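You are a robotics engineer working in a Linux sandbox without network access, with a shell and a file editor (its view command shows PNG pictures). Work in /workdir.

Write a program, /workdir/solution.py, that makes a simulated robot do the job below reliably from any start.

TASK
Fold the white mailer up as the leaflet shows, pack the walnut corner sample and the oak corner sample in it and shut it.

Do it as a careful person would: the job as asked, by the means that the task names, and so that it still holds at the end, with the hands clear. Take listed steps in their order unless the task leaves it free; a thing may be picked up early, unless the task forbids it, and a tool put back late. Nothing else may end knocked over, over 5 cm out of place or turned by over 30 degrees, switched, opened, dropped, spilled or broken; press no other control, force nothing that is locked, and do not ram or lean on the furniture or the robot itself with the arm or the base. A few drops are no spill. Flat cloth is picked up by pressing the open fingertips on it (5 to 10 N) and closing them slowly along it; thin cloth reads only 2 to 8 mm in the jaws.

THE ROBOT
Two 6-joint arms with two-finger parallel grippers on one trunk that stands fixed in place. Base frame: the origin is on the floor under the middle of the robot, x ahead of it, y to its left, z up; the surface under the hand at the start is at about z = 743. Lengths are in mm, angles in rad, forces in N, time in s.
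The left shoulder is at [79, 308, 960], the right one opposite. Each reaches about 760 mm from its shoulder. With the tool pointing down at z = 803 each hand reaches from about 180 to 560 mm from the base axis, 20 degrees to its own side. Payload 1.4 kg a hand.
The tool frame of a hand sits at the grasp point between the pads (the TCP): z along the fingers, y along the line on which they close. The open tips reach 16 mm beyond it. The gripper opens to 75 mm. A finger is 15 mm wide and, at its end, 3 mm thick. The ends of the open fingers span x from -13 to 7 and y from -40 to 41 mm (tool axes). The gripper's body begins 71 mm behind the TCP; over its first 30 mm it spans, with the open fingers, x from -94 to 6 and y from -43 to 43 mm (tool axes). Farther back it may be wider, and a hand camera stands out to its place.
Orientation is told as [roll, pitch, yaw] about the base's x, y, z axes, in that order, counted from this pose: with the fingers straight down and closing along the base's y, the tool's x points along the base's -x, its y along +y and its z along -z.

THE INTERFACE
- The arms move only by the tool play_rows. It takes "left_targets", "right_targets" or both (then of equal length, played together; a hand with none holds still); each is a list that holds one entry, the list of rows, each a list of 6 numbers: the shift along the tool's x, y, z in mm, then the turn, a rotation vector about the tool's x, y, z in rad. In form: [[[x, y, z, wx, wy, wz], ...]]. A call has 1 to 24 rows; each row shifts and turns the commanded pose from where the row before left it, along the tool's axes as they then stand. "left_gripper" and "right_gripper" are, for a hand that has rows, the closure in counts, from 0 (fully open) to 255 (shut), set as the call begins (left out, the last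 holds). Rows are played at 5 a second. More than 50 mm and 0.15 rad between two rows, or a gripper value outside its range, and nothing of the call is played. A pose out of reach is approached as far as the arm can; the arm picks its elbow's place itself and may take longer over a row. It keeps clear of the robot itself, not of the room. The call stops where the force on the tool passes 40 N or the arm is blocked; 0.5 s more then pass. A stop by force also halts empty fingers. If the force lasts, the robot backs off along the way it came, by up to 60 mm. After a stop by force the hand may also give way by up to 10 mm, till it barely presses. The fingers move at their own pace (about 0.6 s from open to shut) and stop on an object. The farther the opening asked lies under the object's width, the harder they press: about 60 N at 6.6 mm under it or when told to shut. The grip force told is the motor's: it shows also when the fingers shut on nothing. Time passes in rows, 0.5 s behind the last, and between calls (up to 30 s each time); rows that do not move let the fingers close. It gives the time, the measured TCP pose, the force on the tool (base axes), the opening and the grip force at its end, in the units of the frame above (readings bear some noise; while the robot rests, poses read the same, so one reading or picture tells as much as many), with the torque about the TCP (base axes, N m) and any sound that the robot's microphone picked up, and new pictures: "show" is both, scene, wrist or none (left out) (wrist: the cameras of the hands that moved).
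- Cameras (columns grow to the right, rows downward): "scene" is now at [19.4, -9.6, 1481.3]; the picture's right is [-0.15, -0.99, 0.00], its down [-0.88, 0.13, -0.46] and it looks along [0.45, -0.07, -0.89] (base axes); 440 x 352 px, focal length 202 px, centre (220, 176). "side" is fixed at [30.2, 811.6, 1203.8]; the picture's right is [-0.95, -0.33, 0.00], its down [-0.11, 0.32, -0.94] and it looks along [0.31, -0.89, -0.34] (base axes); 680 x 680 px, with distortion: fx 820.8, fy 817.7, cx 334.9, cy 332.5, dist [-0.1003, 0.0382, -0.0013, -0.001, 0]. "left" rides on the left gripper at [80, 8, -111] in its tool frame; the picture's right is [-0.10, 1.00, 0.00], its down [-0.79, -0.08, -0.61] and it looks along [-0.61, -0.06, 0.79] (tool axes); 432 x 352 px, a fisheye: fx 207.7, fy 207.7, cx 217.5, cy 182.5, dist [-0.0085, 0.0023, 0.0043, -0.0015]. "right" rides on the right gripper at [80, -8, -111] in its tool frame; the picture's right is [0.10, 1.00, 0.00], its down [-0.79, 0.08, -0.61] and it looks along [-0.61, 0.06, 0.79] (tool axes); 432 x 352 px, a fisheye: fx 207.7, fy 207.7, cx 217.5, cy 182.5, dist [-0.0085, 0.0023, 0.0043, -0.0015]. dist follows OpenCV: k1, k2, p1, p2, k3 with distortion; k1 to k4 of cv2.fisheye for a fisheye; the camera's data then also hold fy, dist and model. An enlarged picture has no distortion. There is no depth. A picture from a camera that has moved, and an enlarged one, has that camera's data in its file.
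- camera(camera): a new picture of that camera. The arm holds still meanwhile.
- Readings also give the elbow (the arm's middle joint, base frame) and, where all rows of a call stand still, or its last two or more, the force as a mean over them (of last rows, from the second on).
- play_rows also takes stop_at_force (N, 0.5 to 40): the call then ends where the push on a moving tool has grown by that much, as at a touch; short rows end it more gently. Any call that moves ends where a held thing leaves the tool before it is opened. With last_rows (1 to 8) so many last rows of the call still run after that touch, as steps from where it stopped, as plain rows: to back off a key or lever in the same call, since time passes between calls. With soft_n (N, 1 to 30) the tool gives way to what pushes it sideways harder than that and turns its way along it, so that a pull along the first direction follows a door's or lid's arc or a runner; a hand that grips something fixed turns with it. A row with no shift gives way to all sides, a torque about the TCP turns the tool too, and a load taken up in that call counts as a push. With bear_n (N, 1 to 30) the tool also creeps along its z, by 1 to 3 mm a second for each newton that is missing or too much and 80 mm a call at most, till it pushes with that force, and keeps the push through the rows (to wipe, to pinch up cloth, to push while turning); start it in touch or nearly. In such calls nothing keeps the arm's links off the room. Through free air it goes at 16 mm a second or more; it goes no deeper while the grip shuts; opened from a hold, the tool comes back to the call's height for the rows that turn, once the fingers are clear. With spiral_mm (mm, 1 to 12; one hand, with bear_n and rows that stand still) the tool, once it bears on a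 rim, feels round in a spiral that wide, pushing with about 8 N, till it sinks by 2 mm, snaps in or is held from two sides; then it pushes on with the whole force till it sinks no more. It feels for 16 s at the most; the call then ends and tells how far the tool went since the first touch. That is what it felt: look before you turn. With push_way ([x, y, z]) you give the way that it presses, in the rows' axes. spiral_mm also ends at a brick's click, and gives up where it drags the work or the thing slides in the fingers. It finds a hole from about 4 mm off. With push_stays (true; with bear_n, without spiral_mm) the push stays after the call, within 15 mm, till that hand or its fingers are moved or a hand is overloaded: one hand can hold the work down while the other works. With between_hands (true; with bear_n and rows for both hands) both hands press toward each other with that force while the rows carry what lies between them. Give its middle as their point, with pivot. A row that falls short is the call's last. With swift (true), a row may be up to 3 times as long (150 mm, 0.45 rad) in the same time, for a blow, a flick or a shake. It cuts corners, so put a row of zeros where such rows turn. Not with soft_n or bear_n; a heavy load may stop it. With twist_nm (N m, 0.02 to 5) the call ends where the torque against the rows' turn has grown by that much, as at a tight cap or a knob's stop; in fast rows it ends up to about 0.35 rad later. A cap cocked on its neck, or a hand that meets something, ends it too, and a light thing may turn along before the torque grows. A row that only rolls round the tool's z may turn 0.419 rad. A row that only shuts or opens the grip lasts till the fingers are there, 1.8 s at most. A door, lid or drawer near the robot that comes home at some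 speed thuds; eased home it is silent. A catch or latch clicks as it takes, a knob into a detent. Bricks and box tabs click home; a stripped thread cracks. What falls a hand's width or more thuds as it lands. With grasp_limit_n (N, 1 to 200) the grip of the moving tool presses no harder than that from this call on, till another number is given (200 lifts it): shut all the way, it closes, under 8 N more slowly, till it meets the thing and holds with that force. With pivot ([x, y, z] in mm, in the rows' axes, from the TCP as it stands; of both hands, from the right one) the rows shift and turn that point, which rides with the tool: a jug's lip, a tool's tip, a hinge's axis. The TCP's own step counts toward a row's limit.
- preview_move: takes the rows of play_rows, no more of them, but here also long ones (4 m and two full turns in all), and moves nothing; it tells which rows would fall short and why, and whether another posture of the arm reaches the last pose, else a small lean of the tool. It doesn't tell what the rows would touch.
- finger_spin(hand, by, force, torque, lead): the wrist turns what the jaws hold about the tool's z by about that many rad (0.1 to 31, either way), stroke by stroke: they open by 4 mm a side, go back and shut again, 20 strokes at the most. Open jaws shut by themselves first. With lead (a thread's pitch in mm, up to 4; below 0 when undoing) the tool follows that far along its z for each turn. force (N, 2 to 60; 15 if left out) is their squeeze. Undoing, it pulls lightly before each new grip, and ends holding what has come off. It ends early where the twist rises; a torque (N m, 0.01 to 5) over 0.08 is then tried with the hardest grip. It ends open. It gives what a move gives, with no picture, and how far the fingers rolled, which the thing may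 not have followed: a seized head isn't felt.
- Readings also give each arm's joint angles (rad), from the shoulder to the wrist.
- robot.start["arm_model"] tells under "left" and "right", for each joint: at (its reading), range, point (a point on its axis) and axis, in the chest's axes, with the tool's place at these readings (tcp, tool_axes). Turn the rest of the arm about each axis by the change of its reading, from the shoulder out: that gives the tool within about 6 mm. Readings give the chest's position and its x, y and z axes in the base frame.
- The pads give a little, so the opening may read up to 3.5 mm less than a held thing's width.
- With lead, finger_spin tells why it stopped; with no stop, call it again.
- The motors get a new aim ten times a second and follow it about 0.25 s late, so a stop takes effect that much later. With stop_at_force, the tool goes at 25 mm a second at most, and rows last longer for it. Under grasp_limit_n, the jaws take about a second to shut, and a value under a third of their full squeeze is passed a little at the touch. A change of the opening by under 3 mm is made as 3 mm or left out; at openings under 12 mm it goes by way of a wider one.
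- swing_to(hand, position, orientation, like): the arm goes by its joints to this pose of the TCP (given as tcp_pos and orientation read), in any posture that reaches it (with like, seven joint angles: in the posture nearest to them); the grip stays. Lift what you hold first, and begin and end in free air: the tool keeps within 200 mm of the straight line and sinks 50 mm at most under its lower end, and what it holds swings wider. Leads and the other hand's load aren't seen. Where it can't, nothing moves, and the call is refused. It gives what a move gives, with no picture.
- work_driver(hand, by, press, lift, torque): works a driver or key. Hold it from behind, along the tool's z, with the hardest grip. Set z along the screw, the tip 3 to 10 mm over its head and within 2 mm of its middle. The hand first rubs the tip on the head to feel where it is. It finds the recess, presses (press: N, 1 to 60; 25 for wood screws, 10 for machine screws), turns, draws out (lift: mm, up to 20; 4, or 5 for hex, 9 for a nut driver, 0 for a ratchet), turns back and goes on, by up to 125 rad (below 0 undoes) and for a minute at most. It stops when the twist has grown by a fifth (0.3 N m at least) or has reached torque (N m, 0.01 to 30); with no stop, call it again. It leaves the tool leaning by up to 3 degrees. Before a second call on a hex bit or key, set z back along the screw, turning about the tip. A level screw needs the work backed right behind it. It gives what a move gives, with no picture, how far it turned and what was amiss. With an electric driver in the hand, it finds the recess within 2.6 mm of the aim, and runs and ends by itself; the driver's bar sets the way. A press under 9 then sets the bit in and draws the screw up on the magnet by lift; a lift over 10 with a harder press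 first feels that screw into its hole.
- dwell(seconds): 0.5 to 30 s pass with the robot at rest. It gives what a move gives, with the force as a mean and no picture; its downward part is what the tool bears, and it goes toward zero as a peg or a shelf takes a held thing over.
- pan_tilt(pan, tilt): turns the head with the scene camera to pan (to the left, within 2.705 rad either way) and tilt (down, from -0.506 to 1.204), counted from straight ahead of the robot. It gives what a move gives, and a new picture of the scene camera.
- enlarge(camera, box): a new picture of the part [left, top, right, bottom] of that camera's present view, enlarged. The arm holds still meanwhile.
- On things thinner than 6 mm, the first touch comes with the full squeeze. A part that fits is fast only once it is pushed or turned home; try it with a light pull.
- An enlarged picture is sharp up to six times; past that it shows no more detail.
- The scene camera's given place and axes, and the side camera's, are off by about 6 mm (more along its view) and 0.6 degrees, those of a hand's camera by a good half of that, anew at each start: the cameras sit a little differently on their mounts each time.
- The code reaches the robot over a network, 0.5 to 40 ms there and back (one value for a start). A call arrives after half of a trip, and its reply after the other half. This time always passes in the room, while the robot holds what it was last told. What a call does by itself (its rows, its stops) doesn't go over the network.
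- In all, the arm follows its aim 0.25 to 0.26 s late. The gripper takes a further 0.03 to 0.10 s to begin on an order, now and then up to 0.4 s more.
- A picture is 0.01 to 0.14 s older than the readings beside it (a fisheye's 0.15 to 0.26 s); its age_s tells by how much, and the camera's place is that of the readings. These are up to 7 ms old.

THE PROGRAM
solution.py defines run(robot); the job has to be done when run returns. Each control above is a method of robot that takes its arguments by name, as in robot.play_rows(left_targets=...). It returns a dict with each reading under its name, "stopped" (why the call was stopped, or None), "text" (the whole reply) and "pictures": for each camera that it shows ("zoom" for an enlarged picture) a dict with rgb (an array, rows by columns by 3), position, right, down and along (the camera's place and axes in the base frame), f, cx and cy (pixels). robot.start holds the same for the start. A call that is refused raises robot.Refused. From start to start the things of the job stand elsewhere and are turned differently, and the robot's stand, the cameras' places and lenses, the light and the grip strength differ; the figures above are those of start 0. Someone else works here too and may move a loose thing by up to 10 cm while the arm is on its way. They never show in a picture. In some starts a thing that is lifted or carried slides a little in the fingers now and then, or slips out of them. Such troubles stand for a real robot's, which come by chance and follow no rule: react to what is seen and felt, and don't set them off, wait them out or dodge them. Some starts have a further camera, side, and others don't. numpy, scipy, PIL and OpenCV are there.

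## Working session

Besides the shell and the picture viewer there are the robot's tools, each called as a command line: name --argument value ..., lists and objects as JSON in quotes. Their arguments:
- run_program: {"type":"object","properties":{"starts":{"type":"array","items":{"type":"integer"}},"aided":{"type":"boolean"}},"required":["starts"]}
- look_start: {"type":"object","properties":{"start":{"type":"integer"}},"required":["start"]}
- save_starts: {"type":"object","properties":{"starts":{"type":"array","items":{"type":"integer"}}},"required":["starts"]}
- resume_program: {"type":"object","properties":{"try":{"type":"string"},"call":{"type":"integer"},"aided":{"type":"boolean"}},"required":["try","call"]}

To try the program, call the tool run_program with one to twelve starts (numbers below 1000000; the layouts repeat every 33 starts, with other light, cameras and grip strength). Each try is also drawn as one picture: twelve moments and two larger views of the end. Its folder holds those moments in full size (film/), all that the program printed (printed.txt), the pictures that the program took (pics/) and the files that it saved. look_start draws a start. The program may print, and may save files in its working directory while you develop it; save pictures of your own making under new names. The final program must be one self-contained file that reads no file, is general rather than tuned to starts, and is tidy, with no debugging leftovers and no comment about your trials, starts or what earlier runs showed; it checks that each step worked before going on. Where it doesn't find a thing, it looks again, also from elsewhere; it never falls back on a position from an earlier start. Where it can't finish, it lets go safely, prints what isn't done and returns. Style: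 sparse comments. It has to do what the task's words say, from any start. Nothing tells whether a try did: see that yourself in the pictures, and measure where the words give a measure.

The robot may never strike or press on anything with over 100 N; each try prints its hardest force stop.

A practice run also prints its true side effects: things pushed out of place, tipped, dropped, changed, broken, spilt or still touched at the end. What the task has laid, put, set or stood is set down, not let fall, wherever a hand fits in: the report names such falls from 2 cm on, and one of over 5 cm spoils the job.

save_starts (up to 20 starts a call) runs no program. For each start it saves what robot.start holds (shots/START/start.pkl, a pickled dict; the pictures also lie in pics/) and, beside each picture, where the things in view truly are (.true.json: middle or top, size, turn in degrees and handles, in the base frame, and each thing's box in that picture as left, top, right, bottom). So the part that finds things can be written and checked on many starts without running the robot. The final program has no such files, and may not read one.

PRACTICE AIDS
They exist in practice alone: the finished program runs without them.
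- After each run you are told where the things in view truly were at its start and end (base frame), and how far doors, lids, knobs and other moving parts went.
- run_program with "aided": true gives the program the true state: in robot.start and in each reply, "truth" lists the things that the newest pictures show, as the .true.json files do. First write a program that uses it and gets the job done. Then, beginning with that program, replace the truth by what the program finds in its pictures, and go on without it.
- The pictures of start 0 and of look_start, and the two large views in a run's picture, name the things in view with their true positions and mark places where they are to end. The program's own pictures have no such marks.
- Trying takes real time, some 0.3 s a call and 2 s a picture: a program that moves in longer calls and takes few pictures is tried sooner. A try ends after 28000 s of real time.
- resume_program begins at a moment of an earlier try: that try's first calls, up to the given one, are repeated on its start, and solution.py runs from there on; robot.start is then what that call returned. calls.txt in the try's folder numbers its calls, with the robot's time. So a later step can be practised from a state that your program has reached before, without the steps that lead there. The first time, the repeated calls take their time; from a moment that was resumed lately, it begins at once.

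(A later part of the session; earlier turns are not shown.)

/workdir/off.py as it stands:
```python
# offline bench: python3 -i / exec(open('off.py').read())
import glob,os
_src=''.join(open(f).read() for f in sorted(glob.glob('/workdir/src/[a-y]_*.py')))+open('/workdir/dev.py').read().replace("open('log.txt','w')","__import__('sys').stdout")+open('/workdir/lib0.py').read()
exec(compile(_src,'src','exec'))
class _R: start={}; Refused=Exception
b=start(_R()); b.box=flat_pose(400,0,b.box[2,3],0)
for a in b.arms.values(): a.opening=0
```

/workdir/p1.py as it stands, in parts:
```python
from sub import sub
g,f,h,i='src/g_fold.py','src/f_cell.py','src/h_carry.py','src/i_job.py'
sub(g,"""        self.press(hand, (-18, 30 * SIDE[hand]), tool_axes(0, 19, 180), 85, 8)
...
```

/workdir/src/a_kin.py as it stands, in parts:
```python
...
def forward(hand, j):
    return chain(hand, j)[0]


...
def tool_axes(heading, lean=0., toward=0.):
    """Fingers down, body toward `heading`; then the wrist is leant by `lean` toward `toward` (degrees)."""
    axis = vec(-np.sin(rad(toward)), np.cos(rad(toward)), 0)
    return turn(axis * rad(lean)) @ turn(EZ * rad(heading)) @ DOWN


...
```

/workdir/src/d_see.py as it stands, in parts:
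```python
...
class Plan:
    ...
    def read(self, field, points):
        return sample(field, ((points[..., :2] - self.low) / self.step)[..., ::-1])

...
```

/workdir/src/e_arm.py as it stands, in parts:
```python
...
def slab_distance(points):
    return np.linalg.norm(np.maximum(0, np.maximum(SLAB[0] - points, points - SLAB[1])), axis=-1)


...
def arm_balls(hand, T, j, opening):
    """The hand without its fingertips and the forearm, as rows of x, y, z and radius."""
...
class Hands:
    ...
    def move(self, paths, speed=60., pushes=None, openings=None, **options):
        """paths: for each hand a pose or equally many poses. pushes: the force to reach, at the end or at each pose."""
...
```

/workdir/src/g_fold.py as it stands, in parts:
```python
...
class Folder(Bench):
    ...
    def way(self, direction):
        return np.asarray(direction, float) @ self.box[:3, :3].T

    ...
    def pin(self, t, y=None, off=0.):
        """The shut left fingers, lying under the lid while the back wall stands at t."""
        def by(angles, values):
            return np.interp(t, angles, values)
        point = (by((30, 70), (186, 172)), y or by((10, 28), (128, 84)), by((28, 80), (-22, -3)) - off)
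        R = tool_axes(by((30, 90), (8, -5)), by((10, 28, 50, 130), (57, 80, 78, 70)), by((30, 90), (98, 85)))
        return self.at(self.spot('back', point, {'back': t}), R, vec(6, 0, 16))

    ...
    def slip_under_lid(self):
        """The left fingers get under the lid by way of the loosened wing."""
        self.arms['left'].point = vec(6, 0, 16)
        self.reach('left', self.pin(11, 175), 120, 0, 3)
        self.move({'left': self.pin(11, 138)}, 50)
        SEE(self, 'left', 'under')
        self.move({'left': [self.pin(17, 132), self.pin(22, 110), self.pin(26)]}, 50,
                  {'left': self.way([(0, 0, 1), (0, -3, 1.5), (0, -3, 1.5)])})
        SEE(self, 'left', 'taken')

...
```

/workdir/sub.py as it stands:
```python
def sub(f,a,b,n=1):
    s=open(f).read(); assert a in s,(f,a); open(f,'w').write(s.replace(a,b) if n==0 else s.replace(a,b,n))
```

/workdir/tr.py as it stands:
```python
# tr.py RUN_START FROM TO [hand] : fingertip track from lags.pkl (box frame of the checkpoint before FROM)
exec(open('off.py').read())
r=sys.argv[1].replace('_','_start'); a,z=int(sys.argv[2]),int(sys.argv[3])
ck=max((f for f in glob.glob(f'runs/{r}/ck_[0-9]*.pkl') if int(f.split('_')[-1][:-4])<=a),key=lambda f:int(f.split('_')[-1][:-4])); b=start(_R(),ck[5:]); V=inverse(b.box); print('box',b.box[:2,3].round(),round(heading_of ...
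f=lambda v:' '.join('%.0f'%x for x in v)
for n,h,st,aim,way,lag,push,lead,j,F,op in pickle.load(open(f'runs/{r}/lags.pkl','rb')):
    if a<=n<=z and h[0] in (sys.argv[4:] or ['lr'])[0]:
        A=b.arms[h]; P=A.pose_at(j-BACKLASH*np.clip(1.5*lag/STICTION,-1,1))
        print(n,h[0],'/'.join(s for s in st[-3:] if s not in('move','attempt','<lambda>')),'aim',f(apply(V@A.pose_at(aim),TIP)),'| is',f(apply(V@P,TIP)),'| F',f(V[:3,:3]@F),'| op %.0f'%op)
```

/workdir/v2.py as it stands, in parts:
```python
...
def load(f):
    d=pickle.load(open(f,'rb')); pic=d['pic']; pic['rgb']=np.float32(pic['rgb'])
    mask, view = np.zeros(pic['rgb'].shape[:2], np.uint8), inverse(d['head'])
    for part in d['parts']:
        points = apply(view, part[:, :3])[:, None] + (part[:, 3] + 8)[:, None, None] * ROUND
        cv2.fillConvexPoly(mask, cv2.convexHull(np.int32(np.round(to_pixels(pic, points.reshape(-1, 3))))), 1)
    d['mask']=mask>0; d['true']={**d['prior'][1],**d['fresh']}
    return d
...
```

```bash
cd /workdir && python3 - <<'EOF'
from sub import sub
sub('src/g_fold.py',"R = tool_axes(by((30, 90), (8, -5)), by((10, 28, 50, 130), (57, 80, 78, 70)), by((30, 90), (98, 85)))","R = tool_axes(by((28, 90), (23, -5)), by((10, 28, 50, 130), (57, 80, 78, 70)), by((28, 90), (113, 85)))")
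sub('src/g_fold.py',"""        self.move({'left': self.pin(11, 138)}, 50)
""","""        self.move({'left': [self.pin(11, 168), self.pin(11, 135)]}, 40, {'left': self.way([(0, 0, -3), (0, -2, -3)])})
""")
sub('src/g_fold.py',"[self.pin(17, 132), self.pin(22, 110)","[self.pin(17, 130), self.pin(22, 110)")
EOF
cat go.sh; cat dry.py 2>/dev/null | head -60; python3 tr.py 117_17 192 195 r; python3 tr.py 117_17 515 525 r; python3 tr.py 117_17 715 728 r; tail -22 runs/117_start17/log.txt | cut -c1-150
```

```text
#!/bin/bash
cd /workdir; cat lib0.py e.py > exp.py; ./build.sh exp.py && python3 dry.py 2>&1 | tail -25
# dry run of solution.py: ideal arms, prints tight spots
import sys,traceback
src=open('/workdir/solution.py').read().replace("open('log.txt','w')","open('/dev/null','w')")
exec(compile(src,'/workdir/solution.py','exec'))
DRY=True
class _R: start={'pictures':{}}; Refused=Exception; dwell=lambda *a,**k:{}
LOG=lambda *a:print(*a) if a[0] in('CROWDED','TROUBLE') else None
SNAP=TRACK=CHECK=lambda *a,**k:None
TRUE=ANG=lambda *a,**k:''
def _send(s,poses,openings=None,**k):
    for h,P in poses.items():
        a=s.arms[h]; B=a.balls(a.pose_at(solve_joints(h,P[-1])[0])); d=(slab_distance(B[:,:3])-B[:,3]).min()
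        if d<22: print('CMD slab %.0f'%d,h,[f'{f.name}:{f.lineno}' for f in traceback.extract_stack()[1:-3]])
    for h,P in poses.items(): a=s.arms[h]; a.command=P[-1]; a.joints=a.links=a.aim.copy()
    for h,o in (openings or {}).items(): s.arms[h].opening=o if o!=35 else 60
    return {'left_grasp_force':0,'right_grasp_force':0,'text':'','stopped':None}
Hands.send=_send; Hands.settle=lambda *a,**k:None
_re=Hands.reachable; _seen=[]
def re_(s,h,T):
    P=_re(s,h,T); _seen.append((h,deg(turn_vector((inverse(T)@P)[:3,:3])),P)); return P
Hands.reachable=re_
_move=Hands.move
def mv(s,*a,**k):
    _seen.clear(); g0={h:s.arms[h].goal for h in SIDE}; out=_move(s,*a,**k)
    P={h:[T for g,_,T in _seen if g==h] for h in SIDE}; n=max(map(len,P.values()))
    g=min(gap(*[s.arms[h].balls(P[h][i] if P[h] else g0[h]) for h in SIDE]) for i in range(n))
    h,w,T=max(_seen,key=lambda x:np.linalg.norm(x[1]))
    if np.linalg.norm(w)>4 or g<30: print('TIGHT',[f'{f.name}:{f.lineno}' for f in traceback.extract_stack()[1:-1]][-3:],h,'relax',w.round(),'gap %.0f'%g,apply(inverse(s.box)@T,TIP).round())
    if len(sys.argv)>1:
        key='>'.join(f.name for f in traceback.extract_stack()[1:-1] if f.name not in('until','<lambda>','fold_up','<module>','full','reach','stroke'))
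        for h in SIDE:
            for T in P[h]:
                for x in touch(s,h,T,s.arms[h].opening,lim=LIM).replace(' ear','ear').split():
                    k,d=x.split(':')
                    if re.search(PAT,k) and int(d)<HITS.setdefault((key,h),{}).get(k,99): HITS[key,h][k]=int(d)
    return out
HITS={}; LIM=10; PAT='(palm|neck|cam|arm)/|/(lid|tuck|.wing)'
Hands.move=mv
if len(sys.argv)>1:
    b=start(_R(),sys.argv[1]+'.pkl'); exec(sys.argv[2])
    for k,v in HITS.items(): print(*k,' '.join(f'{a}:{d}' for a,d in v.items()))
else: run(_R())
print('dry ok')
box [370. -96.] -2
192 r calibrate/travel aim 29 -125 114 | is 32 -120 113 | F -6 -2 -3 | op 0
193 r tune_arms/calibrate/hand_view aim 29 -125 114 | is 31 -119 115 | F -8 -2 -1 | op 0
194 r calibrate/travel aim 45 -138 54 | is 51 -137 59 | F -10 3 1 | op 0
195 r tune_arms/calibrate/hand_view aim 45 -138 54 | is 52 -135 61 | F -10 2 2 | op 0
box [ 360. -109.] -7
515 r reach/travel aim -18 -255 5 | is -15 -260 9 | F -2 3 3 | op 0
516 r lift_side/reach/settle aim -18 -255 5 | is -15 -261 8 | F -4 5 3 | op 0
517 r lift_side/reach/settle aim -18 -255 5 | is -15 -259 7 | F -2 1 4 | op 0
518 r lift_side/reach/settle aim -18 -255 5 | is -15 -257 6 | F -0 0 4 | op 0
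519 r lift_side/reach/settle aim -18 -255 5 | is -15 -256 6 | F -1 3 6 | op 0
520 r lift_side/reach/settle aim -18 -255 5 | is -15 -257 5 | F -1 3 6 | op 0
523 r raise_side/stroke aim -18 -111 54 | is -22 -111 48 | F 1 -6 -6 | op 0
box [371. -88.] -10
716 r reach/travel aim -101 -525 51 | is -105 -525 52 | F 1 -1 3 | op 62
717 r pick/reach/settle aim -101 -525 51 | is -104 -529 52 | F 1 -0 3 | op 62
718 r pick/reach/settle aim -101 -525 51 | is -101 -527 52 | F -2 2 3 | op 62
719 r pack/pick/hand_view aim -101 -525 51 | is -101 -527 52 | F -1 1 2 | op 62
720 r pack/pick aim -101 -524 3 | is -102 -524 6 | F 0 -0 3 | op 62
721 r pack/pick aim -101 -524 3 | is -103 -523 2 | F 0 -1 5 | op 62
722 r pack/pick/grip aim -101 -524 3 | is -103 -525 2 | F -0 -1 6 | op 27
723 r pack/pick aim -101 -524 3 | is -103 -525 2 | F -0 2 4 | op 27
725 r withdraw/withdraw aim -100 -525 103 | is -101 -525 103 | F -0 1 -0 | op 0
726 r withdraw/withdraw aim -132 -530 174 | is -131 -535 175 | F 2 1 -4 | op 0
728 r rest/travel aim -57 -452 228 | is -52 -451 228 | F -4 3 -3 | op 0
[710] sample [383.3 -69.7 743.1] 172.25 0.42 1.0
[711] sample [401.5 -30.4 743.1] 57.25 0.42 0.74
[712] sample [ 174.5 -561.   740.1] 0.75 0.83 0.96
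[712] STAGE pack the samples
[712] pack 1 0 right 25
[719] sample [ 174.6 -560.1  740.1] 0.0 0.78 0.98
[722] picked 27.4 [  7.1 -27.7   3.6] 1.58
[724] STOPPED stopped in row 7 (right hand): the held thing left the tool; the comma [0.3, -0.9, 0.4] [-0.6, 0.6, 0.1]
[724] TROUBLE a move was cut short ['pack:1822', 'travel:935', 'move:875', '_spy_send:2361', 'send:840']
[729] look (-0,-0,0) q82
[731] sample [383.1 -69.8 743.1] 172.25 0.65 0.99
[732] sample [383.3 -69.7 743.1] 172.25 0.42 1.0
[733] sample [403.  -29.3 743.1] 58.0 0.42 0.74
[734] sample [ 196.  -599.   740.1] 1.5 0.46 0.52
[734] sample [ 143.  -605.1  740.1] 100.0 0.44 0.5
[734] sample [ 195.  -590.   740.1] 1.5 0.44 0.52
[737] sample [428.  -61.2 743.1] -64.0 0.36 0.83
[737] sample [403.8 -25.  743.1] 69.75 0.35 0.73
[741] sample [403.7 -28.2 743.1] 61.0 0.42 0.75
[742] sample [383.3 -69.7 743.1] 172.25 0.43 1.0
[742] GAVE UP a sample was not found
[742] FINAL back wall=89.1@32 right lid wing=90.9@131 lid=-1.3@128 left lid wing=90.7@131 tuck flap=0.1@221 wal@39 oak@12
```

View /workdir/runs/117_start17/film.png

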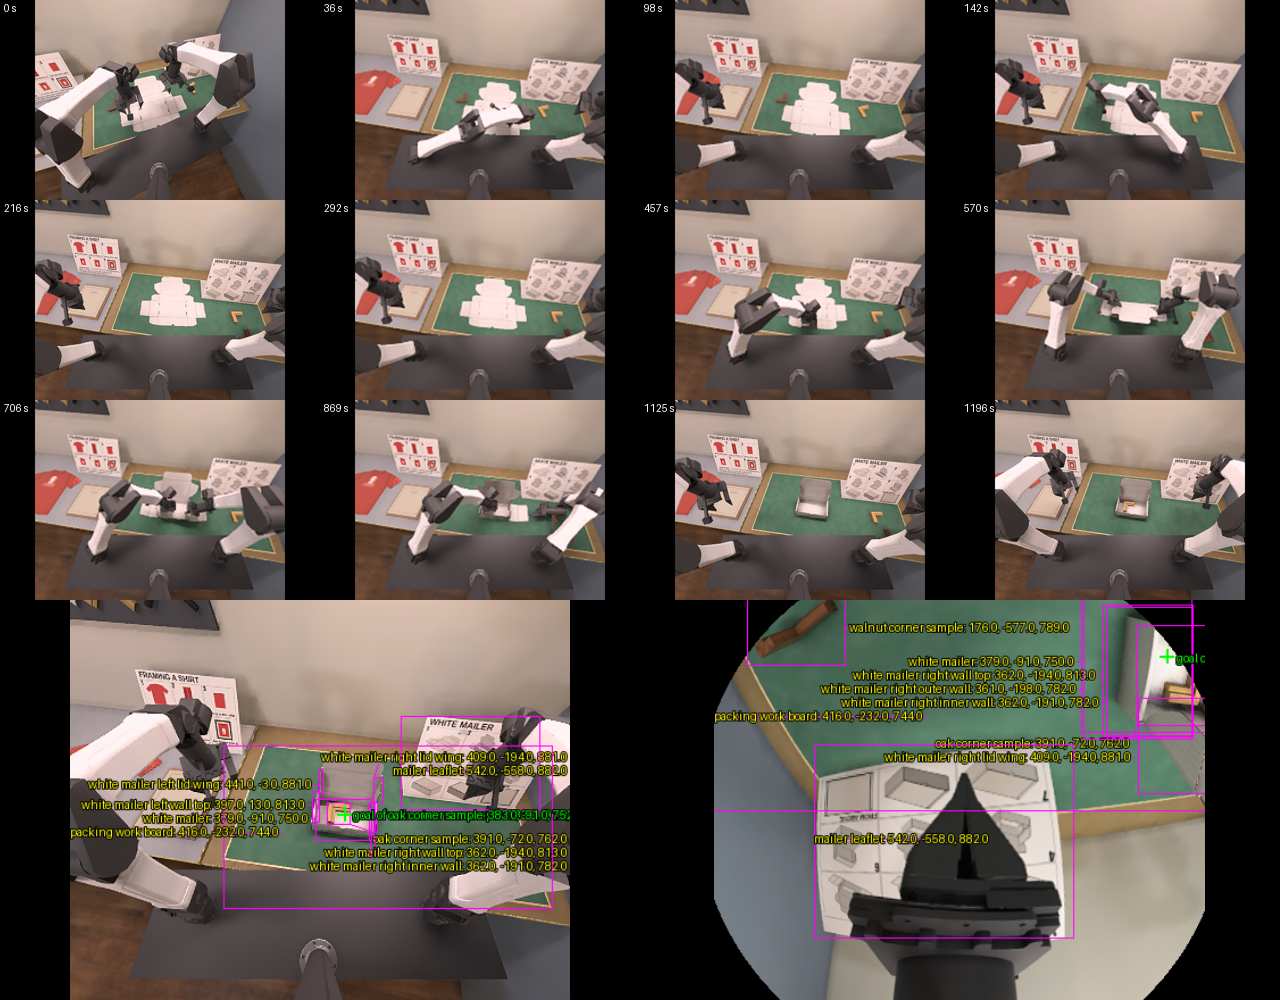

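```bash
cd /workdir && grep -B3 -A3 "TROUBLE.*\(pack\|shift_sample\)" runs/1[01]*/log.txt | grep -v "sample \[" | cut -c6-200 | head -40; grep -c picked runs/1[01]*/log.txt | grep -v ":0" | tr '\n' ' '; python3 tr.py 117_14 91 97 r; grep -h -i "slip\|thud" runs/117_*/printed.txt runs/117_*/calls.txt | head; sed -n '724,726p' runs/117_start17/calls.txt | cut -c1-300
```

```text
108_start6/log.txt-[669] picked 27.2 [ 10.2 -27.8   0. ] 3.63
108_start6/log.txt-[683] TEXT right hand out of reach, approached as far as the arm can: row 1 (row 1: the arm can't take that pose from this posture; short by 0.0 mm and 0.105 rad)
108_start6/log.txt:[683] TROUBLE a move was cut short ['pack:1591', 'set_down:1507', 'grip:764', '_spy_send:2065', 'send:711']
108_start6/log.txt-[690] look moved(-1,5,0) t0

109_start11/log.txt-[697] pack 1 180 right 21.42
109_start11/log.txt-[697] RELAXED right [-0. 35. -0.] ['pack', 'pick', 'reach', 'travel']
109_start11/log.txt:[702] TROUBLE a place is out of the right hand's reach ['pack:1603', 'pick:1507', 'move:742', 'reachable:667']
109_start11/log.txt-[707] look moved(0,0,0) t0

109_start11/log.txt-[710] pack 1 180 right 21.42
109_start11/log.txt-[710] RELAXED right [-0. 35. -0.] ['pack', 'pick', 'reach', 'travel']
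109_start11/log.txt:[714] TROUBLE a place is out of the right hand's reach ['pack:1603', 'pick:1507', 'move:742', 'reachable:667']
109_start11/log.txt-[719] look moved(0,0,0) t0

109_start11/log.txt-[722] pack 1 180 right 21.42
109_start11/log.txt-[722] RELAXED right [-0. 35. -0.] ['pack', 'pick', 'reach', 'travel']
109_start11/log.txt:[726] TROUBLE a place is out of the right hand's reach ['pack:1603', 'pick:1507', 'move:742', 'reachable:667']
109_start11/log.txt-[731] look moved(0,0,0) t0

109_start11/log.txt-[734] pack 1 180 right 21.42
109_start11/log.txt-[734] RELAXED right [-0. 35. -0.] ['pack', 'pick', 'reach', 'travel']
109_start11/log.txt:[738] TROUBLE a place is out of the right hand's reach ['pack:1603', 'pick:1507', 'move:742', 'reachable:667']
109_start11/log.txt-[743] look moved(0,0,0) t0

109_start11/log.txt-[746] pack 1 180 right 21.42
109_start11/log.txt-[746] RELAXED right [-0. 35. -0.] ['pack', 'pick', 'reach', 'travel']
109_start11/log.txt:[750] TROUBLE a place is out of the right hand's reach ['pack:1603', 'pick:1507', 'move:742', 'reachable:667']
109_start11/log.txt-[755] look moved(0,0,0) t0

109_start11/log.txt-[758] pack 1 180 right 21.59
109_start11/log.txt-[758] RELAXED right [-0. 35. -0.] ['pack', 'pick', 'reach', 'travel']
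109_start11/log.txt:[762] TROUBLE a place is out of the right hand's reach ['pack:1603', 'pick:1507', 'move:742', 'reachable:667']
109_start11/log.txt-[767] look moved(0,0,0) t0

109_start11/log.txt-[770] pack 1 180 right 21.42
109_start11/log.txt-[770] RELAXED right [-0. 35. -0.] ['pack', 'pick', 'reach', 'travel']
109_start11/log.txt:[774] TROUBLE a place is out of the right hand's reach ['pack:1603', 'pick:1507', 'move:742', 'reachable:667']
109_start11/log.txt-[779] look moved(0,0,0) t0

runs/101_start0/log.txt:2 runs/101_start1/log.txt:1 runs/101_start3/log.txt:2 runs/101_start5/log.txt:1 runs/108_start2/log.txt:3 runs/108_start6/log.txt:3 runs/108_start7/log.txt:4 runs/108_start8/log.txt:4 runs/109_start10/log.txt:4 runs/109_start11/log.txt:2 runs/109_start4/log.txt:4 runs/111_start11/log.txt:2 runs/111_start12/log.txt:5 runs/111_start13/log.txt:5 runs/111_start14/log.txt:1 runs/111_start15/log.txt:1 runs/111_start9/log.txt:3 runs/114_start12/log.txt:1 runs/115_start12/log.txt:1 runs/117_start11/log.txt:4 runs/117_start14/log.txt:5 runs/117_start15/log.txt:1 runs/117_start16/log.txt:4 runs/117_start17/log.txt:4 runs/117_start9/log.txt:3 box [ 508. -103.] -134
91 r shift_sample/pick aim 8 -103 4 | is 10 -107 4 | F 0 0 2 | op 62
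92 r shift_sample/pick aim 8 -103 4 | is 10 -107 1 | F 2 -1 6 | op 62
93 r shift_sample/pick/grip aim 8 -103 4 | is 8 -106 1 | F 6 -1 6 | op 27
94 r shift_sample/pick aim 8 -103 4 | is 7 -106 1 | F 5 -1 3 | op 27
96 r withdraw/withdraw aim 8 -105 37 | is 8 -105 37 | F 0 -0 0 | op 0
97 r withdraw/withdraw aim 12 -101 117 | is 10 -102 113 | F -1 -1 -4 | op 0
724 1180.5 s play_rows
725 1181.6 s play_rows
726 1183.2 s play_rows
```

```bash
cd /workdir && grep -h -A3 "picked" runs/1[01]*/log.txt | grep -B1 "left the tool" | cut -c1-110; grep -l -A1 "not in the jaws" runs/1[01]*/log.txt; grep -A12 -m1 "left the tool" runs/111_start12/log.txt | cut -c1-130;  grep -A10 -m1 "left the tool" runs/117_start14/log.txt | cut -c1-130; python3 tr.py 117_11 775 784 r
```

```text
[568] picked 27.3 [  7.3 -29.3   1.7] 3.86
[570] STOPPED stopped in row 5 (right hand): the held thing left the tool; the comma [1.0, 1.0, 1.2] [0.7, 0.0
--
[93] picked 26.9 [-25.7   6.7  -0.7] 2.64
[95] STOPPED stopped in row 3 (right hand): the held thing left the tool; the comma [-1.0, -0.7, -0.2] [0.2, -
--
[722] picked 27.4 [  7.1 -27.7   3.6] 1.58
[724] STOPPED stopped in row 7 (right hand): the held thing left the tool; the comma [0.3, -0.9, 0.4] [-0.6, 0
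[403] STOPPED stopped in row 6 (left hand): the held thing left the tool; the comman [-0.4, 1.1, 1.1] [-0.5, -0.6, 1.0]
[405] STOPPED stopped in row 2 (left hand): the held thing left the tool; the comman [-0.6, -1.3, 0.1] [-0.1, 0.8, 0.9]
[412] TEXT heard: click, click
[425] look (1,-7,-0) q92 Rfe=75 !Rbe=74
[425] STAGE lock the right side
[445] look (-0,-0,-0) q92
[458] look (0,0,0) q92
[461] look (-0,0,0) q89 Rbe=79 Router=86 !Rbe=90
[469] STOPPED stopped in row 6 (right hand): the held thing left the tool; the comma [-0.6, 0.5, 5.3] [-0.3, -0.2, 0.6]
[471] STOPPED stopped in row 3 (right hand): the held thing left the tool; the comma [-1.1, 1.4, 6.9] [-1.5, -0.6, 1.6]
[478] STOPPED stopped in row 11 (right hand): the held thing left the tool; the comm [0.4, -0.7, -0.3] [0.7, 0.9, 0.7]
[487] TEXT heard: click, click
[492] look (9,7,1) q87
[95] STOPPED stopped in row 3 (right hand): the held thing left the tool; the comma [-1.0, -0.7, -0.2] [0.2, -0.2, 0.5]
[95] TROUBLE a move was cut short ['<lambda>:1997', 'park:1784', 'shift_sample:1760', 'travel:935', 'move:875', '_spy_send:2361', 
[100] sample [400.5 -33.5 752.3] -177.0 0.76 0.97
[101] sample [ 355.2 -463.7  749.3] 102.25 0.69 0.97
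[101] STAGE put the samples aside
[101] shift right [400.5 -33.5] [ 240. -440.] 37.12
[107] sample [400.7 -33.7 752.3] -177.75 0.66 0.82
[110] picked 26.9 [-24.6   7.8  -0.6] 1.08
[125] sample [ 236.  -436.4  749.3] 150.0 0.71 0.97
[126] sample [ 355.2 -463.7  749.3] 102.25 0.69 0.97
[126] STAGE slide the mailer within reach
box [367. -11.] 2
775 r pack aim -7 -47 35 | is -10 -48 31 | F 1 1 4 | op 27
776 r pack/set_down/settle aim -7 -47 35 | is -9 -47 31 | F -1 1 3 | op 27
777 r pack/set_down/settle aim -7 -47 35 | is -10 -46 31 | F 3 1 -4 | op 27
778 r pack/set_down/settle aim -7 -47 35 | is -8 -47 34 | F 4 3 -4 | op 27
779 r pack/set_down aim -7 -47 5 | is -8 -49 3 | F 1 1 4 | op 27
780 r pack/set_down aim -7 -47 5 | is -8 -48 2 | F -1 -1 8 | op 27
782 r withdraw/withdraw aim -7 -48 3 | is -6 -49 5 | F 1 3 4 | op 50
783 r withdraw/withdraw aim -40 -48 74 | is -41 -48 79 | F -1 -1 -4 | op 50
```

```bash
cd /workdir && grep -h "out of reach" runs/1*/log.txt | cut -c1-260 | sed 's/approached as far as the arm can//' | tail -8; cat > t5.py <<'EOF'
exec(open('off.py').read())
for r,a,z in (('117_start11',774,783),('117_start11',806,810),('117_start17',696,702),('117_start14',730,738)):
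    for n,h,st,aim,way,lag,push,lead,j,F,op in pickle.load(open(f'runs/{r}/lags.pkl','rb')):
        if a<=n<=z and 'set_down' in st and 'settle' not in st:
            c=j+lag; B=arm_balls(h,forward(h,c),c,op); d=slab_distance(B[:,:3])-B[:,3]; print(r,n,h,c.round(2),d.argmin(),d.min().round(),forward(h,c)[:3,3].round(),B[12].round())
EOF
python3 t5.py
```

```text
[613] TEXT left hand out of reach, : row 15 (row 15: joint 4 at its end (1 is at the shoulder); short by 5.0 mm and 0.07 rad)
[683] TEXT right hand out of reach, : row 1 (row 1: the arm can't take that pose from this posture; short by 0.0 mm and 0.105 rad)
[84] TEXT right hand out of reach, : row 1 (row 1: the arm can't take that pose from this posture; short by 0.0 mm and 0.052 rad)
[81] TEXT right hand out of reach, : row 1 (row 1: the arm can't take that pose from this posture; short by 0.0 mm and 0.052 rad)
[670] TEXT left hand out of reach, : row 3 (row 3: joint 5 at its end (1 is at the shoulder); short by 16.0 mm and 0.07 rad)
[671] TEXT left hand out of reach, : row 1 (row 1: joint 4 at its end (1 is at the shoulder); short by 13.0 mm and 0.035 rad)
[781] TEXT right hand out of reach, : row 1 (row 1: the arm can't take that pose from this posture; short by 0.0 mm and 0.087 rad)
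[810] TEXT right hand out of reach, : row 1 (row 1: the arm can't take that pose from this posture; short by 0.0 mm and 0.087 rad)
117_start11 779 right [ 0.8  0.5  2.1  0.  -0.4  0.7] 12 43.0 [358. -44. 772.] [223. -51. 822.  20.]
117_start11 780 right [ 0.8  0.5  2.1  0.1 -0.3  0.7] 12 31.0 [342. -57. 757.] [210. -62. 816.  20.]
117_start11 808 right [ 0.9  0.8  1.7  0.3 -0.4  0.8] 12 51.0 [366.  51. 768.] [231.  43. 819.  20.]
117_start11 809 right [ 0.9  0.8  1.7  0.3 -0.4  0.8] 12 41.0 [351.  36. 749.] [220.  30. 808.  20.]
117_start17 701 right [ 0.8  0.6  1.9  0.3 -0.4  0.9] 12 64.0 [369. -43. 758.] [244. -15. 823.  20.]
117_start17 702 right [ 0.8  0.7  2.   0.3 -0.3  0.9] 12 53.0 [355. -53. 745.] [233. -23. 815.  20.]
```

```bash
cd /workdir && ls && wc src/* && cat src/h_carry.py
```

```text
__pycache__
benches.pkl
build.sh
cal.pkl
dev.py
dl.py
dry.py
e.py
e_full.py
errs.pkl
exp.py
exp1.py
fits.py
forces.py
go.sh
grid.pkl
grid.py
last.sh
lay.pkl
lay.py
lib0.py
lib_old.py
log.txt
m.png
m2.png
mont.py
off.py
p1.py
pics
q.py
runs
shots
solution.py
src
st.py
start0
sub.py
sum.sh
t.py
t0.py
t1.py
t2.py
t3.py
t4.py
t5.py
t6.py
t7.py
t8.py
t9.py
tr.py
v0.py
v1.py
v2.py
v3.py
v4.py
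v5.py
vres.pkl
   121    529   3520 src/a_kin.py
    41    232   1640 src/b_cam.py
    99    554   4335 src/c_box.py
   174   1051   7818 src/d_see.py
   122    874   6817 src/d_shape.py
   390   2412  19460 src/e_arm.py
   264   1635  14425 src/f_cell.py
   441   2734  22325 src/g_fold.py
   279   1882  15677 src/h_carry.py
   243    772   9153 src/i_job.py
  2174  12675 105170 total
# Around the mailer: where the hands pass low over the board, and where they need room above it.
LOW_ZONES = (rectangle((-115, -380), (110, 380)), rectangle((150, 0), (280, 305)))
HIGH_ZONE = np.array([(-130, 0, 0), (-130, -460, 0), (55, -460, 0), (103, -400, 0), (118, -365, 0), (118, 0, 0)])
FAR_LEFT = np.array([(265, 365, 0), (225, 410, 0)])
MIDDLE = vec(70, 0, 0)
CORNERS = np.concatenate([panel[3] for panel in PANELS.values()])


def shoulder_distance(hand, place):
    return np.linalg.norm(place[..., :2] - (60, 300 * SIDE[hand]), axis=-1)


def grasp(heading, lean, along=9., skew=0.):
    """A tool pose in a sample's frame, with the jaws across one of its two legs."""
    R = tool_axes(heading + skew, lean, heading + skew + 180)
    place = vec(along, -27.5, 0) if heading % 180 == 0 else vec(-27.5, along, 0)
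    return frame(R, place + 6 * np.sin(rad(lean)) * EZ - R @ TIP)


def slot(heading):
    """A sample's place in the tray; the one that is turned half round from it completes a frame."""
    return flat_pose(2, 19.5 if heading % 360 >= 180 else -19.5, HALF, heading)


class Carrier(Folder):
    """Carries the samples and slides the flat blank."""

    def ease(self, hand, T, things=None):
        """How well the hand can stand at T and come down to it."""
        ease = min(25, *(200 * self.arms[hand].joints_for(shifted(T, z * EZ))[1] - 6 for z in (0, 50)))
        if ease < 0:
            return ease
        ease = min(ease, *self.clearance(hand, T, 62)[1:] + (0, 10))
        return ease if things is None else ease - np.sqrt(self.crowding(hand, [shifted(T, 4 * EZ)], 60, things))

    def things_beside(self, index):
        pose = self.samples.pop(index)
        things = cKDTree(self.obstacles())
        self.samples.insert(index, pose)
        return things

    def grasps(self, index):
        """The ways to take a sample: ease, hand, the grasp to close with and the grasp that results."""
        pose, things, ways = self.samples[index], self.things_beside(index), []
        for hand, heading, lean, along, skew in itertools.product(SIDE, range(0, 360, 90), (5, 30, 45), (9, 27), (0, 18, -18, 34, -34)):
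            ease = self.ease(hand, pose @ grasp(heading, lean, along, skew), things)
            if ease > -12:
                ways.append((ease - lean / 10 - along / 3 - abs(skew) / 2, hand, grasp(heading, lean, along, skew), grasp(heading, lean, along)))
        return sorted(ways, key=lambda way: -way[0])

    def pick(self, hand, index, G):
        """Returns False if the sample no longer lies where it was seen."""
        arm, expected = self.arms[hand], self.samples[index]
        arm.point = TIP
        self.reach(hand, shifted(expected @ G, 50 * EZ), 110, 62, 4)
        pose = self.sample_near(self.hand_view(hand), arm.camera, expected, 30)
        if pose is None or apart(pose, expected) > 25:
            return False
        del self.samples[index]
        self.move({hand: [shifted(pose @ G, 28 * EZ), shifted(pose @ G, 2 * EZ)]}, 50)
        self.move({}, pushes={hand: -4 * EZ})
        self.grip({hand: 0}, grasp_limit_n=200)
        LOG('picked', arm.opening, apply(inverse(pose) @ arm.pose, TIP), apart(pose, expected))
        self.check_hold(hand)
        self.load, self.taken = apply(inverse(G), SAMPLE_TOP - 10 * EZ), (hand, pose @ G)
        self.move({}, pushes={hand: NO_PUSH})
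        return True

    def check_hold(self, hand):
        if not 11 < self.arms[hand].opening < 28:
            raise Trouble('the sample is not in the jaws')

    def set_down(self, hand, T):
        self.settle(hand, within=2)
        self.check_hold(hand)
        self.move({hand: T}, 30)
        self.move({}, pushes={hand: -5 * EZ})
        self.load = NO_LOAD
        self.grip({hand: 38})
        self.move({hand: shifted(T, 35 * EZ)}, 40, {hand: NO_PUSH})

    def withdraw(self):
        """A sample that is still in the jaws first goes back to where it was taken."""
        for _ in range(2):
            if len(self.load):
                with suppress(Trouble):
                    hand, T = self.taken
                    self.check_hold(hand)
                    self.travel(hand, shifted(T, 10 * EZ), self.table + 100, speed=150)
                    self.set_down(hand, T)
        super().withdraw()

    def shift_sample(self, index, goals):
        """Lays a sample at one of the first goals that a hand can bring it to; False if there is none."""
        pose, things, options = self.samples[index], self.things_beside(index), []
        for first, hand, closing, held in self.grasps(index)[:8]:
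            within_reach = (goal for goal in goals if shoulder_distance(hand, goal[:3, 3]) < 590 and self.ease(hand, goal @ held) > 15)
            for rank, goal in enumerate(itertools.islice(within_reach, 0, 120, 4)):
                second, turning = self.ease(hand, goal @ held, things), abs(heading_of(inverse(pose) @ goal))
                if second > 0:
                    options.append((first + second - rank / 5 - turning / 30, hand, closing, held, goal))
        if not options:
            return False
        _, hand, closing, held, goal = max(options, key=lambda option: option[0])
        goal = shifted(goal, (self.ground(goal) - goal[2, 3]) * EZ)
        LOG('shift', hand, pose[:2, 3], goal[:2, 3], _)
        if self.pick(hand, index, closing):
            self.travel(hand, shifted(goal @ held, 10 * EZ), self.table + (100 if self.angles['front'] > 20 else 42), speed=150)
            self.set_down(hand, goal @ held)
            self.samples.insert(index, goal)
        self.lift_off(hand)
        self.rest(hand)
        return True

    def free_places(self, index, kept_clear):
        """Poses for a sample on the board and outside the mask, the near and roomy ones first."""
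        plan, other = self.plan, self.plan.filled([apply(self.samples[1 - index], SAMPLE_OUTLINE)])
        room = np.min([plan.distance(kept_clear) - 8, -self.off_board - 3, self.off_stand - 35, plan.distance(other) - 30], 0)
        spots, places = plan.places[::3, ::3][room[::3, ::3] > 0], []
        for heading in range(0, 360, 30):
            least = plan.read(room, spots[:, None] + apply(flat_pose(0, 0, 0, heading), SAMPLE_TOP)[:, :2]).min(1)
            cost = np.linalg.norm(spots - self.samples[index][:2, 3], axis=1) - 4 * np.minimum(least, 20)
            places += [(c, flat_pose(*spot, self.table, heading)) for c, spot in zip(cost[least > 0], spots[least > 0])]
        return [pose for _, pose in sorted(places, key=lambda place: place[0])]

    def in_the_way(self, kept_clear):
        distance = self.plan.distance(kept_clear)
        return [i for i, pose in enumerate(self.samples) if self.plan.read(distance, apply(pose, SAMPLE_OUTLINE)).min() < -5]

    def park(self, kept_clear):
        index = min(self.in_the_way(kept_clear), key=lambda i: self.samples[i][1, 3])
        if self.shift_sample(index, self.free_places(index, kept_clear)):
            return
        middle = vec(410, 0.3 * self.box[1, 3], self.table)
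        if np.linalg.norm(self.samples[index][:3, 3] - middle) > 40:
            moved = self.shift_sample(index, [flat_pose(*middle, heading) for heading in range(0, 360, 8)])
        else:
            nook = self.plan.distance(self.plan.filled([apply(self.samples[1 - index], SAMPLE_OUTLINE)])) < 0
            moved = self.shift_sample(1 - index, self.free_places(1 - index, kept_clear | nook)[::-1])
        if not moved:
            raise Trouble('there is no place for a sample')

    def in_tray(self, pose):
        corners = apply(inverse(self.box) @ pose, SAMPLE_OUTLINE)
        return corners[:, 0].min() > -55 and corners[:, 0].max() < 68 and np.abs(corners[:, 1]).max() < 90

    def pack(self):
        """Lays one sample into the tray, or first turns it so that it can be taken the right way."""
        outside = [i for i in (0, 1) if not self.in_tray(self.samples[i])]

        def best_hand(index, heading):
            return max((self.ease(hand, self.samples[index] @ grasp(-heading, 30)), hand) for hand in SIDE)

        def merit(index, heading):
            if len(outside) == 2:
                return min(best_hand(index, heading)[0], 8) + 0.1 * max(-20, best_hand(1 - index, heading + 180)[0])
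            other = apply(inverse(self.box) @ self.samples[1 - index], SAMPLE_TOP)
            return min(20, cKDTree(other).query(apply(slot(heading), SAMPLE_TOP))[0].min())

        index, heading = max(itertools.product(outside, range(0, 360, 90)), key=lambda choice: merit(*choice))
        (ease, hand), G = best_hand(index, heading), grasp(-heading, 30)
        LOG('pack', index, heading, hand, ease)
        if ease < 3:
            goals = self.free_places(index, self.plan.filled([apply(self.box, rectangle((-150, -200), (150, 200)))]))[::3]
            if not self.shift_sample(index, [T for T in goals[:300] if self.ease('left' if T[1, 3] > 0 else 'right', T @ G) > 20]):
                raise Trouble('a sample is out of reach')
        elif self.pick(hand, index, G):
            T = self.box @ slot(heading) @ G
            inward = self.way((-8, -0.9 * slot(heading)[1, 3], 0))
            self.travel(hand, shifted(T, inward + 88 * EZ), self.table + 100, speed=150, check=self.check_place)
            self.settle(hand, within=3)
            self.check_hold(hand)
            self.move({hand: [shifted(T, inward + 45 * EZ), shifted(T, 30 * EZ)]}, 50)
            self.set_down(hand, T)
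            self.samples.insert(index, self.box @ slot(heading))
            self.move({hand: [shifted(T, inward + 50 * EZ), shifted(T, inward + 90 * EZ)]}, 80)
        self.rest(hand)

    def awkwardness(self, pose):
        """How ill a place of the blank suits the arms, the board and what stands on it."""
        (x, y), plan = pose[:2, 3], self.plan
        heading = heading_of(pose) - 3 - 0.05 * y
        borne = apply(pose, [(-75, 110, 0), (-75, -110, 0), (-25, 262, 0), (-25, -262, 0), (-110, 55, 0),
                             (300, 80, 0), (300, -80, 0)])
        overhang = max(0, *plan.read(self.off_board, borne))
        crowded = max(0, 18 - plan.read(self.off_stand, apply(pose, RIM)).min(), -self.off_stand[plan.filled([apply(pose, HIGH_ZONE)]) > 0].min())
        beyond = max(0, 15 - plan.read(self.off_fence, apply(pose, FAR_LEFT)).min())
        ills = vec(x - 388, max(0, 355 - x), y, heading, overhang, crowded, beyond)
        return np.sum((ills / (25, 7, 70, 3.5, 6, 5, 10)) ** 2)

    def work_place(self):
        def pose(x):
            return flat_pose(x[0], x[1], self.box[2, 3], x[2])
        steps = np.array([(20., 0, 0), (0, 40, 2), (0, 0, 3)])
        return min((pose(climb(lambda x: -self.awkwardness(pose(x)), (380, y, 3), steps)) for y in (-60, 30, 120)), key=self.awkwardness)

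    def route(self, goal):
        """Poses of the blank on its way to the goal, clear of the stand."""
        routes = []
        for aside in itertools.product((0, -30, -60), (0, 40, 80, 120)):
            pivot = apply(goal, MIDDLE) + vec(*aside, 0)
            turning = [shifted(T, pivot - apply(T, MIDDLE)) for T in (self.box, goal)]
            for stations in ([self.box, goal], [self.box, *turning, goal]):
                poses = [blend(A, B, t, MIDDLE) for A, B in zip(stations, stations[1:]) for t in
                         np.linspace(0, 1, 2 + int(np.abs(apply(A, CORNERS) - apply(B, CORNERS)).max() / 15))[1:]]
                near = max(0, 12 - min(self.plan.read(self.off_stand, apply(T, RIM)).min() for T in poses))
                routes.append((len(poses) + 5 * near, [self.box] + poses))
        return min(routes, key=lambda route: route[0])[1]

    def peg(self, hand, pose, corner, off=0.):
        """The shut fingers in one of the blank's four hollow corners."""
        place = apply(pose, corner * (72, 176, 0))
        heading = deg(np.arctan2(place[1] - 300 * SIDE[hand], place[0] - 60))
        lean = np.interp(shoulder_distance(hand, place), (420, 640), (0, 38))
        roll = np.interp(place[0], (230, 310), (1, 0)) * (np.copysign(90, heading) - heading)
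        R = tool_axes(heading + roll, lean, heading + 180)
        size = np.abs((pose[:3, :3].T @ R)[:, :2]) @ (7.5, 2.5)
        return frame(R, apply(pose, corner * (vec(64, 168.5, 0) + size + off) - HALF * EZ) + 6 * np.sin(rad(lean)) * EZ - R @ TIP)

    def slide(self, route):
        """Two fingers in opposite corners take the blank along as far as they reach."""
        clockwise, options = heading_of(inverse(route[0]) @ route[-1]) < 0, []
        for x, y in itertools.product((1, -1), repeat=2):
            corners, count = {'left': vec(x, y, 0), 'right': vec(-x, -y, 0)}, 0
            for pose in route:
                pegs = {hand: self.peg(hand, pose, corners[hand]) for hand in SIDE}
                if (min(self.room(hand, T, 0) for hand, T in pegs.items()) < -12 or
                        gap(*(self.arms[hand].balls(T, 0) for hand, T in pegs.items())) < 35):
                    break
                count += 1
            options.append((count * (1 + 0.5 * ((x * y < 0) == clockwise)), count, corners))
        _, count, corners = max(options, key=lambda option: option[0])
        LOG('slide', count, len(route), corners['left'])
        if count < 2:
            raise Trouble('the mailer is out of reach')

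        def pegs(pose, off=0., up=0.):
            return {hand: shifted(self.peg(hand, pose, corners[hand], off), up * EZ) for hand in SIDE}

        for hand, T in pegs(route[0], 13, 14).items():
            self.arms[hand].point = TIP
            self.reach(hand, T, 70, 0, 2.5)
        self.move(pegs(route[0], 13), 25)
        stations = [pegs(route[0], 13)] + [pegs(pose) for pose in route[:count]]
        paths = {hand: [station[hand] for station in stations] for hand in SIDE}
        pushes = {hand: [2.5 * unit(apply(B, TIP) - apply(A, TIP) + 1e-3) - 4 * EZ for A, B in zip(path, path[1:])]
                  for hand, path in paths.items()}
        self.move({}, pushes={hand: pushes[hand][0] for hand in SIDE})
        self.move({hand: path[1:] for hand, path in paths.items()}, 45, pushes)
        for _ in range(3):
            LOG('slid', *[apply(self.arms[h].pose, TIP) - apply(self.arms[h].goal, TIP) for h in SIDE])
            self.move({}, pushes={hand: arm.push + (apply(arm.goal, TIP) - apply(arm.pose, TIP)) * (0.1, 0.1, 0) + EZ / 2
                                  for hand, arm in self.arms.items()})
        self.box = route[count - 1]
        self.move(pegs(self.box, 6, 2), 30, dict.fromkeys(SIDE, NO_PUSH))
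        self.move(pegs(self.box, 8, 50), 80)
        self.rest()

    def drag(self, goal):
        """Brings the half-made mailer to the goal by its upright front wall."""
        def path(hand, flip, side):
            R = across(-EX, 90 - self.angles['front'], side, flip)
            G = frame(R, self.spot('front', (-110, 45 * SIDE[hand], 0)) - R @ TIP)
            return hand, [blend(self.box, goal, t, MIDDLE) @ G for t in np.linspace(0, 1, 5)]

        hand, poses = max((path(*way) for way in itertools.product(SIDE, (1, -1), (15, 0, 30))),
                          key=lambda option: min(20, *(self.room(option[0], T, 36) for T in option[1])))
        self.arms[hand].point = TIP
        self.reach(hand, backed(poses[0], 40), 110, 36, 3)
        self.move({hand: poses[0]}, 50)
        self.settle(hand, within=2)
        self.grip({hand: 0}, grasp_limit_n=12)
        self.move({hand: poses[1:]}, 50, {hand: [-2 * EZ] * 4})
        self.box = goal
        self.move({}, pushes={hand: NO_PUSH}, openings={hand: 36}, grasp_limit_n=200)
        self.move({hand: backed(poses[-1], 45)}, 60)
        self.rest(hand)
```

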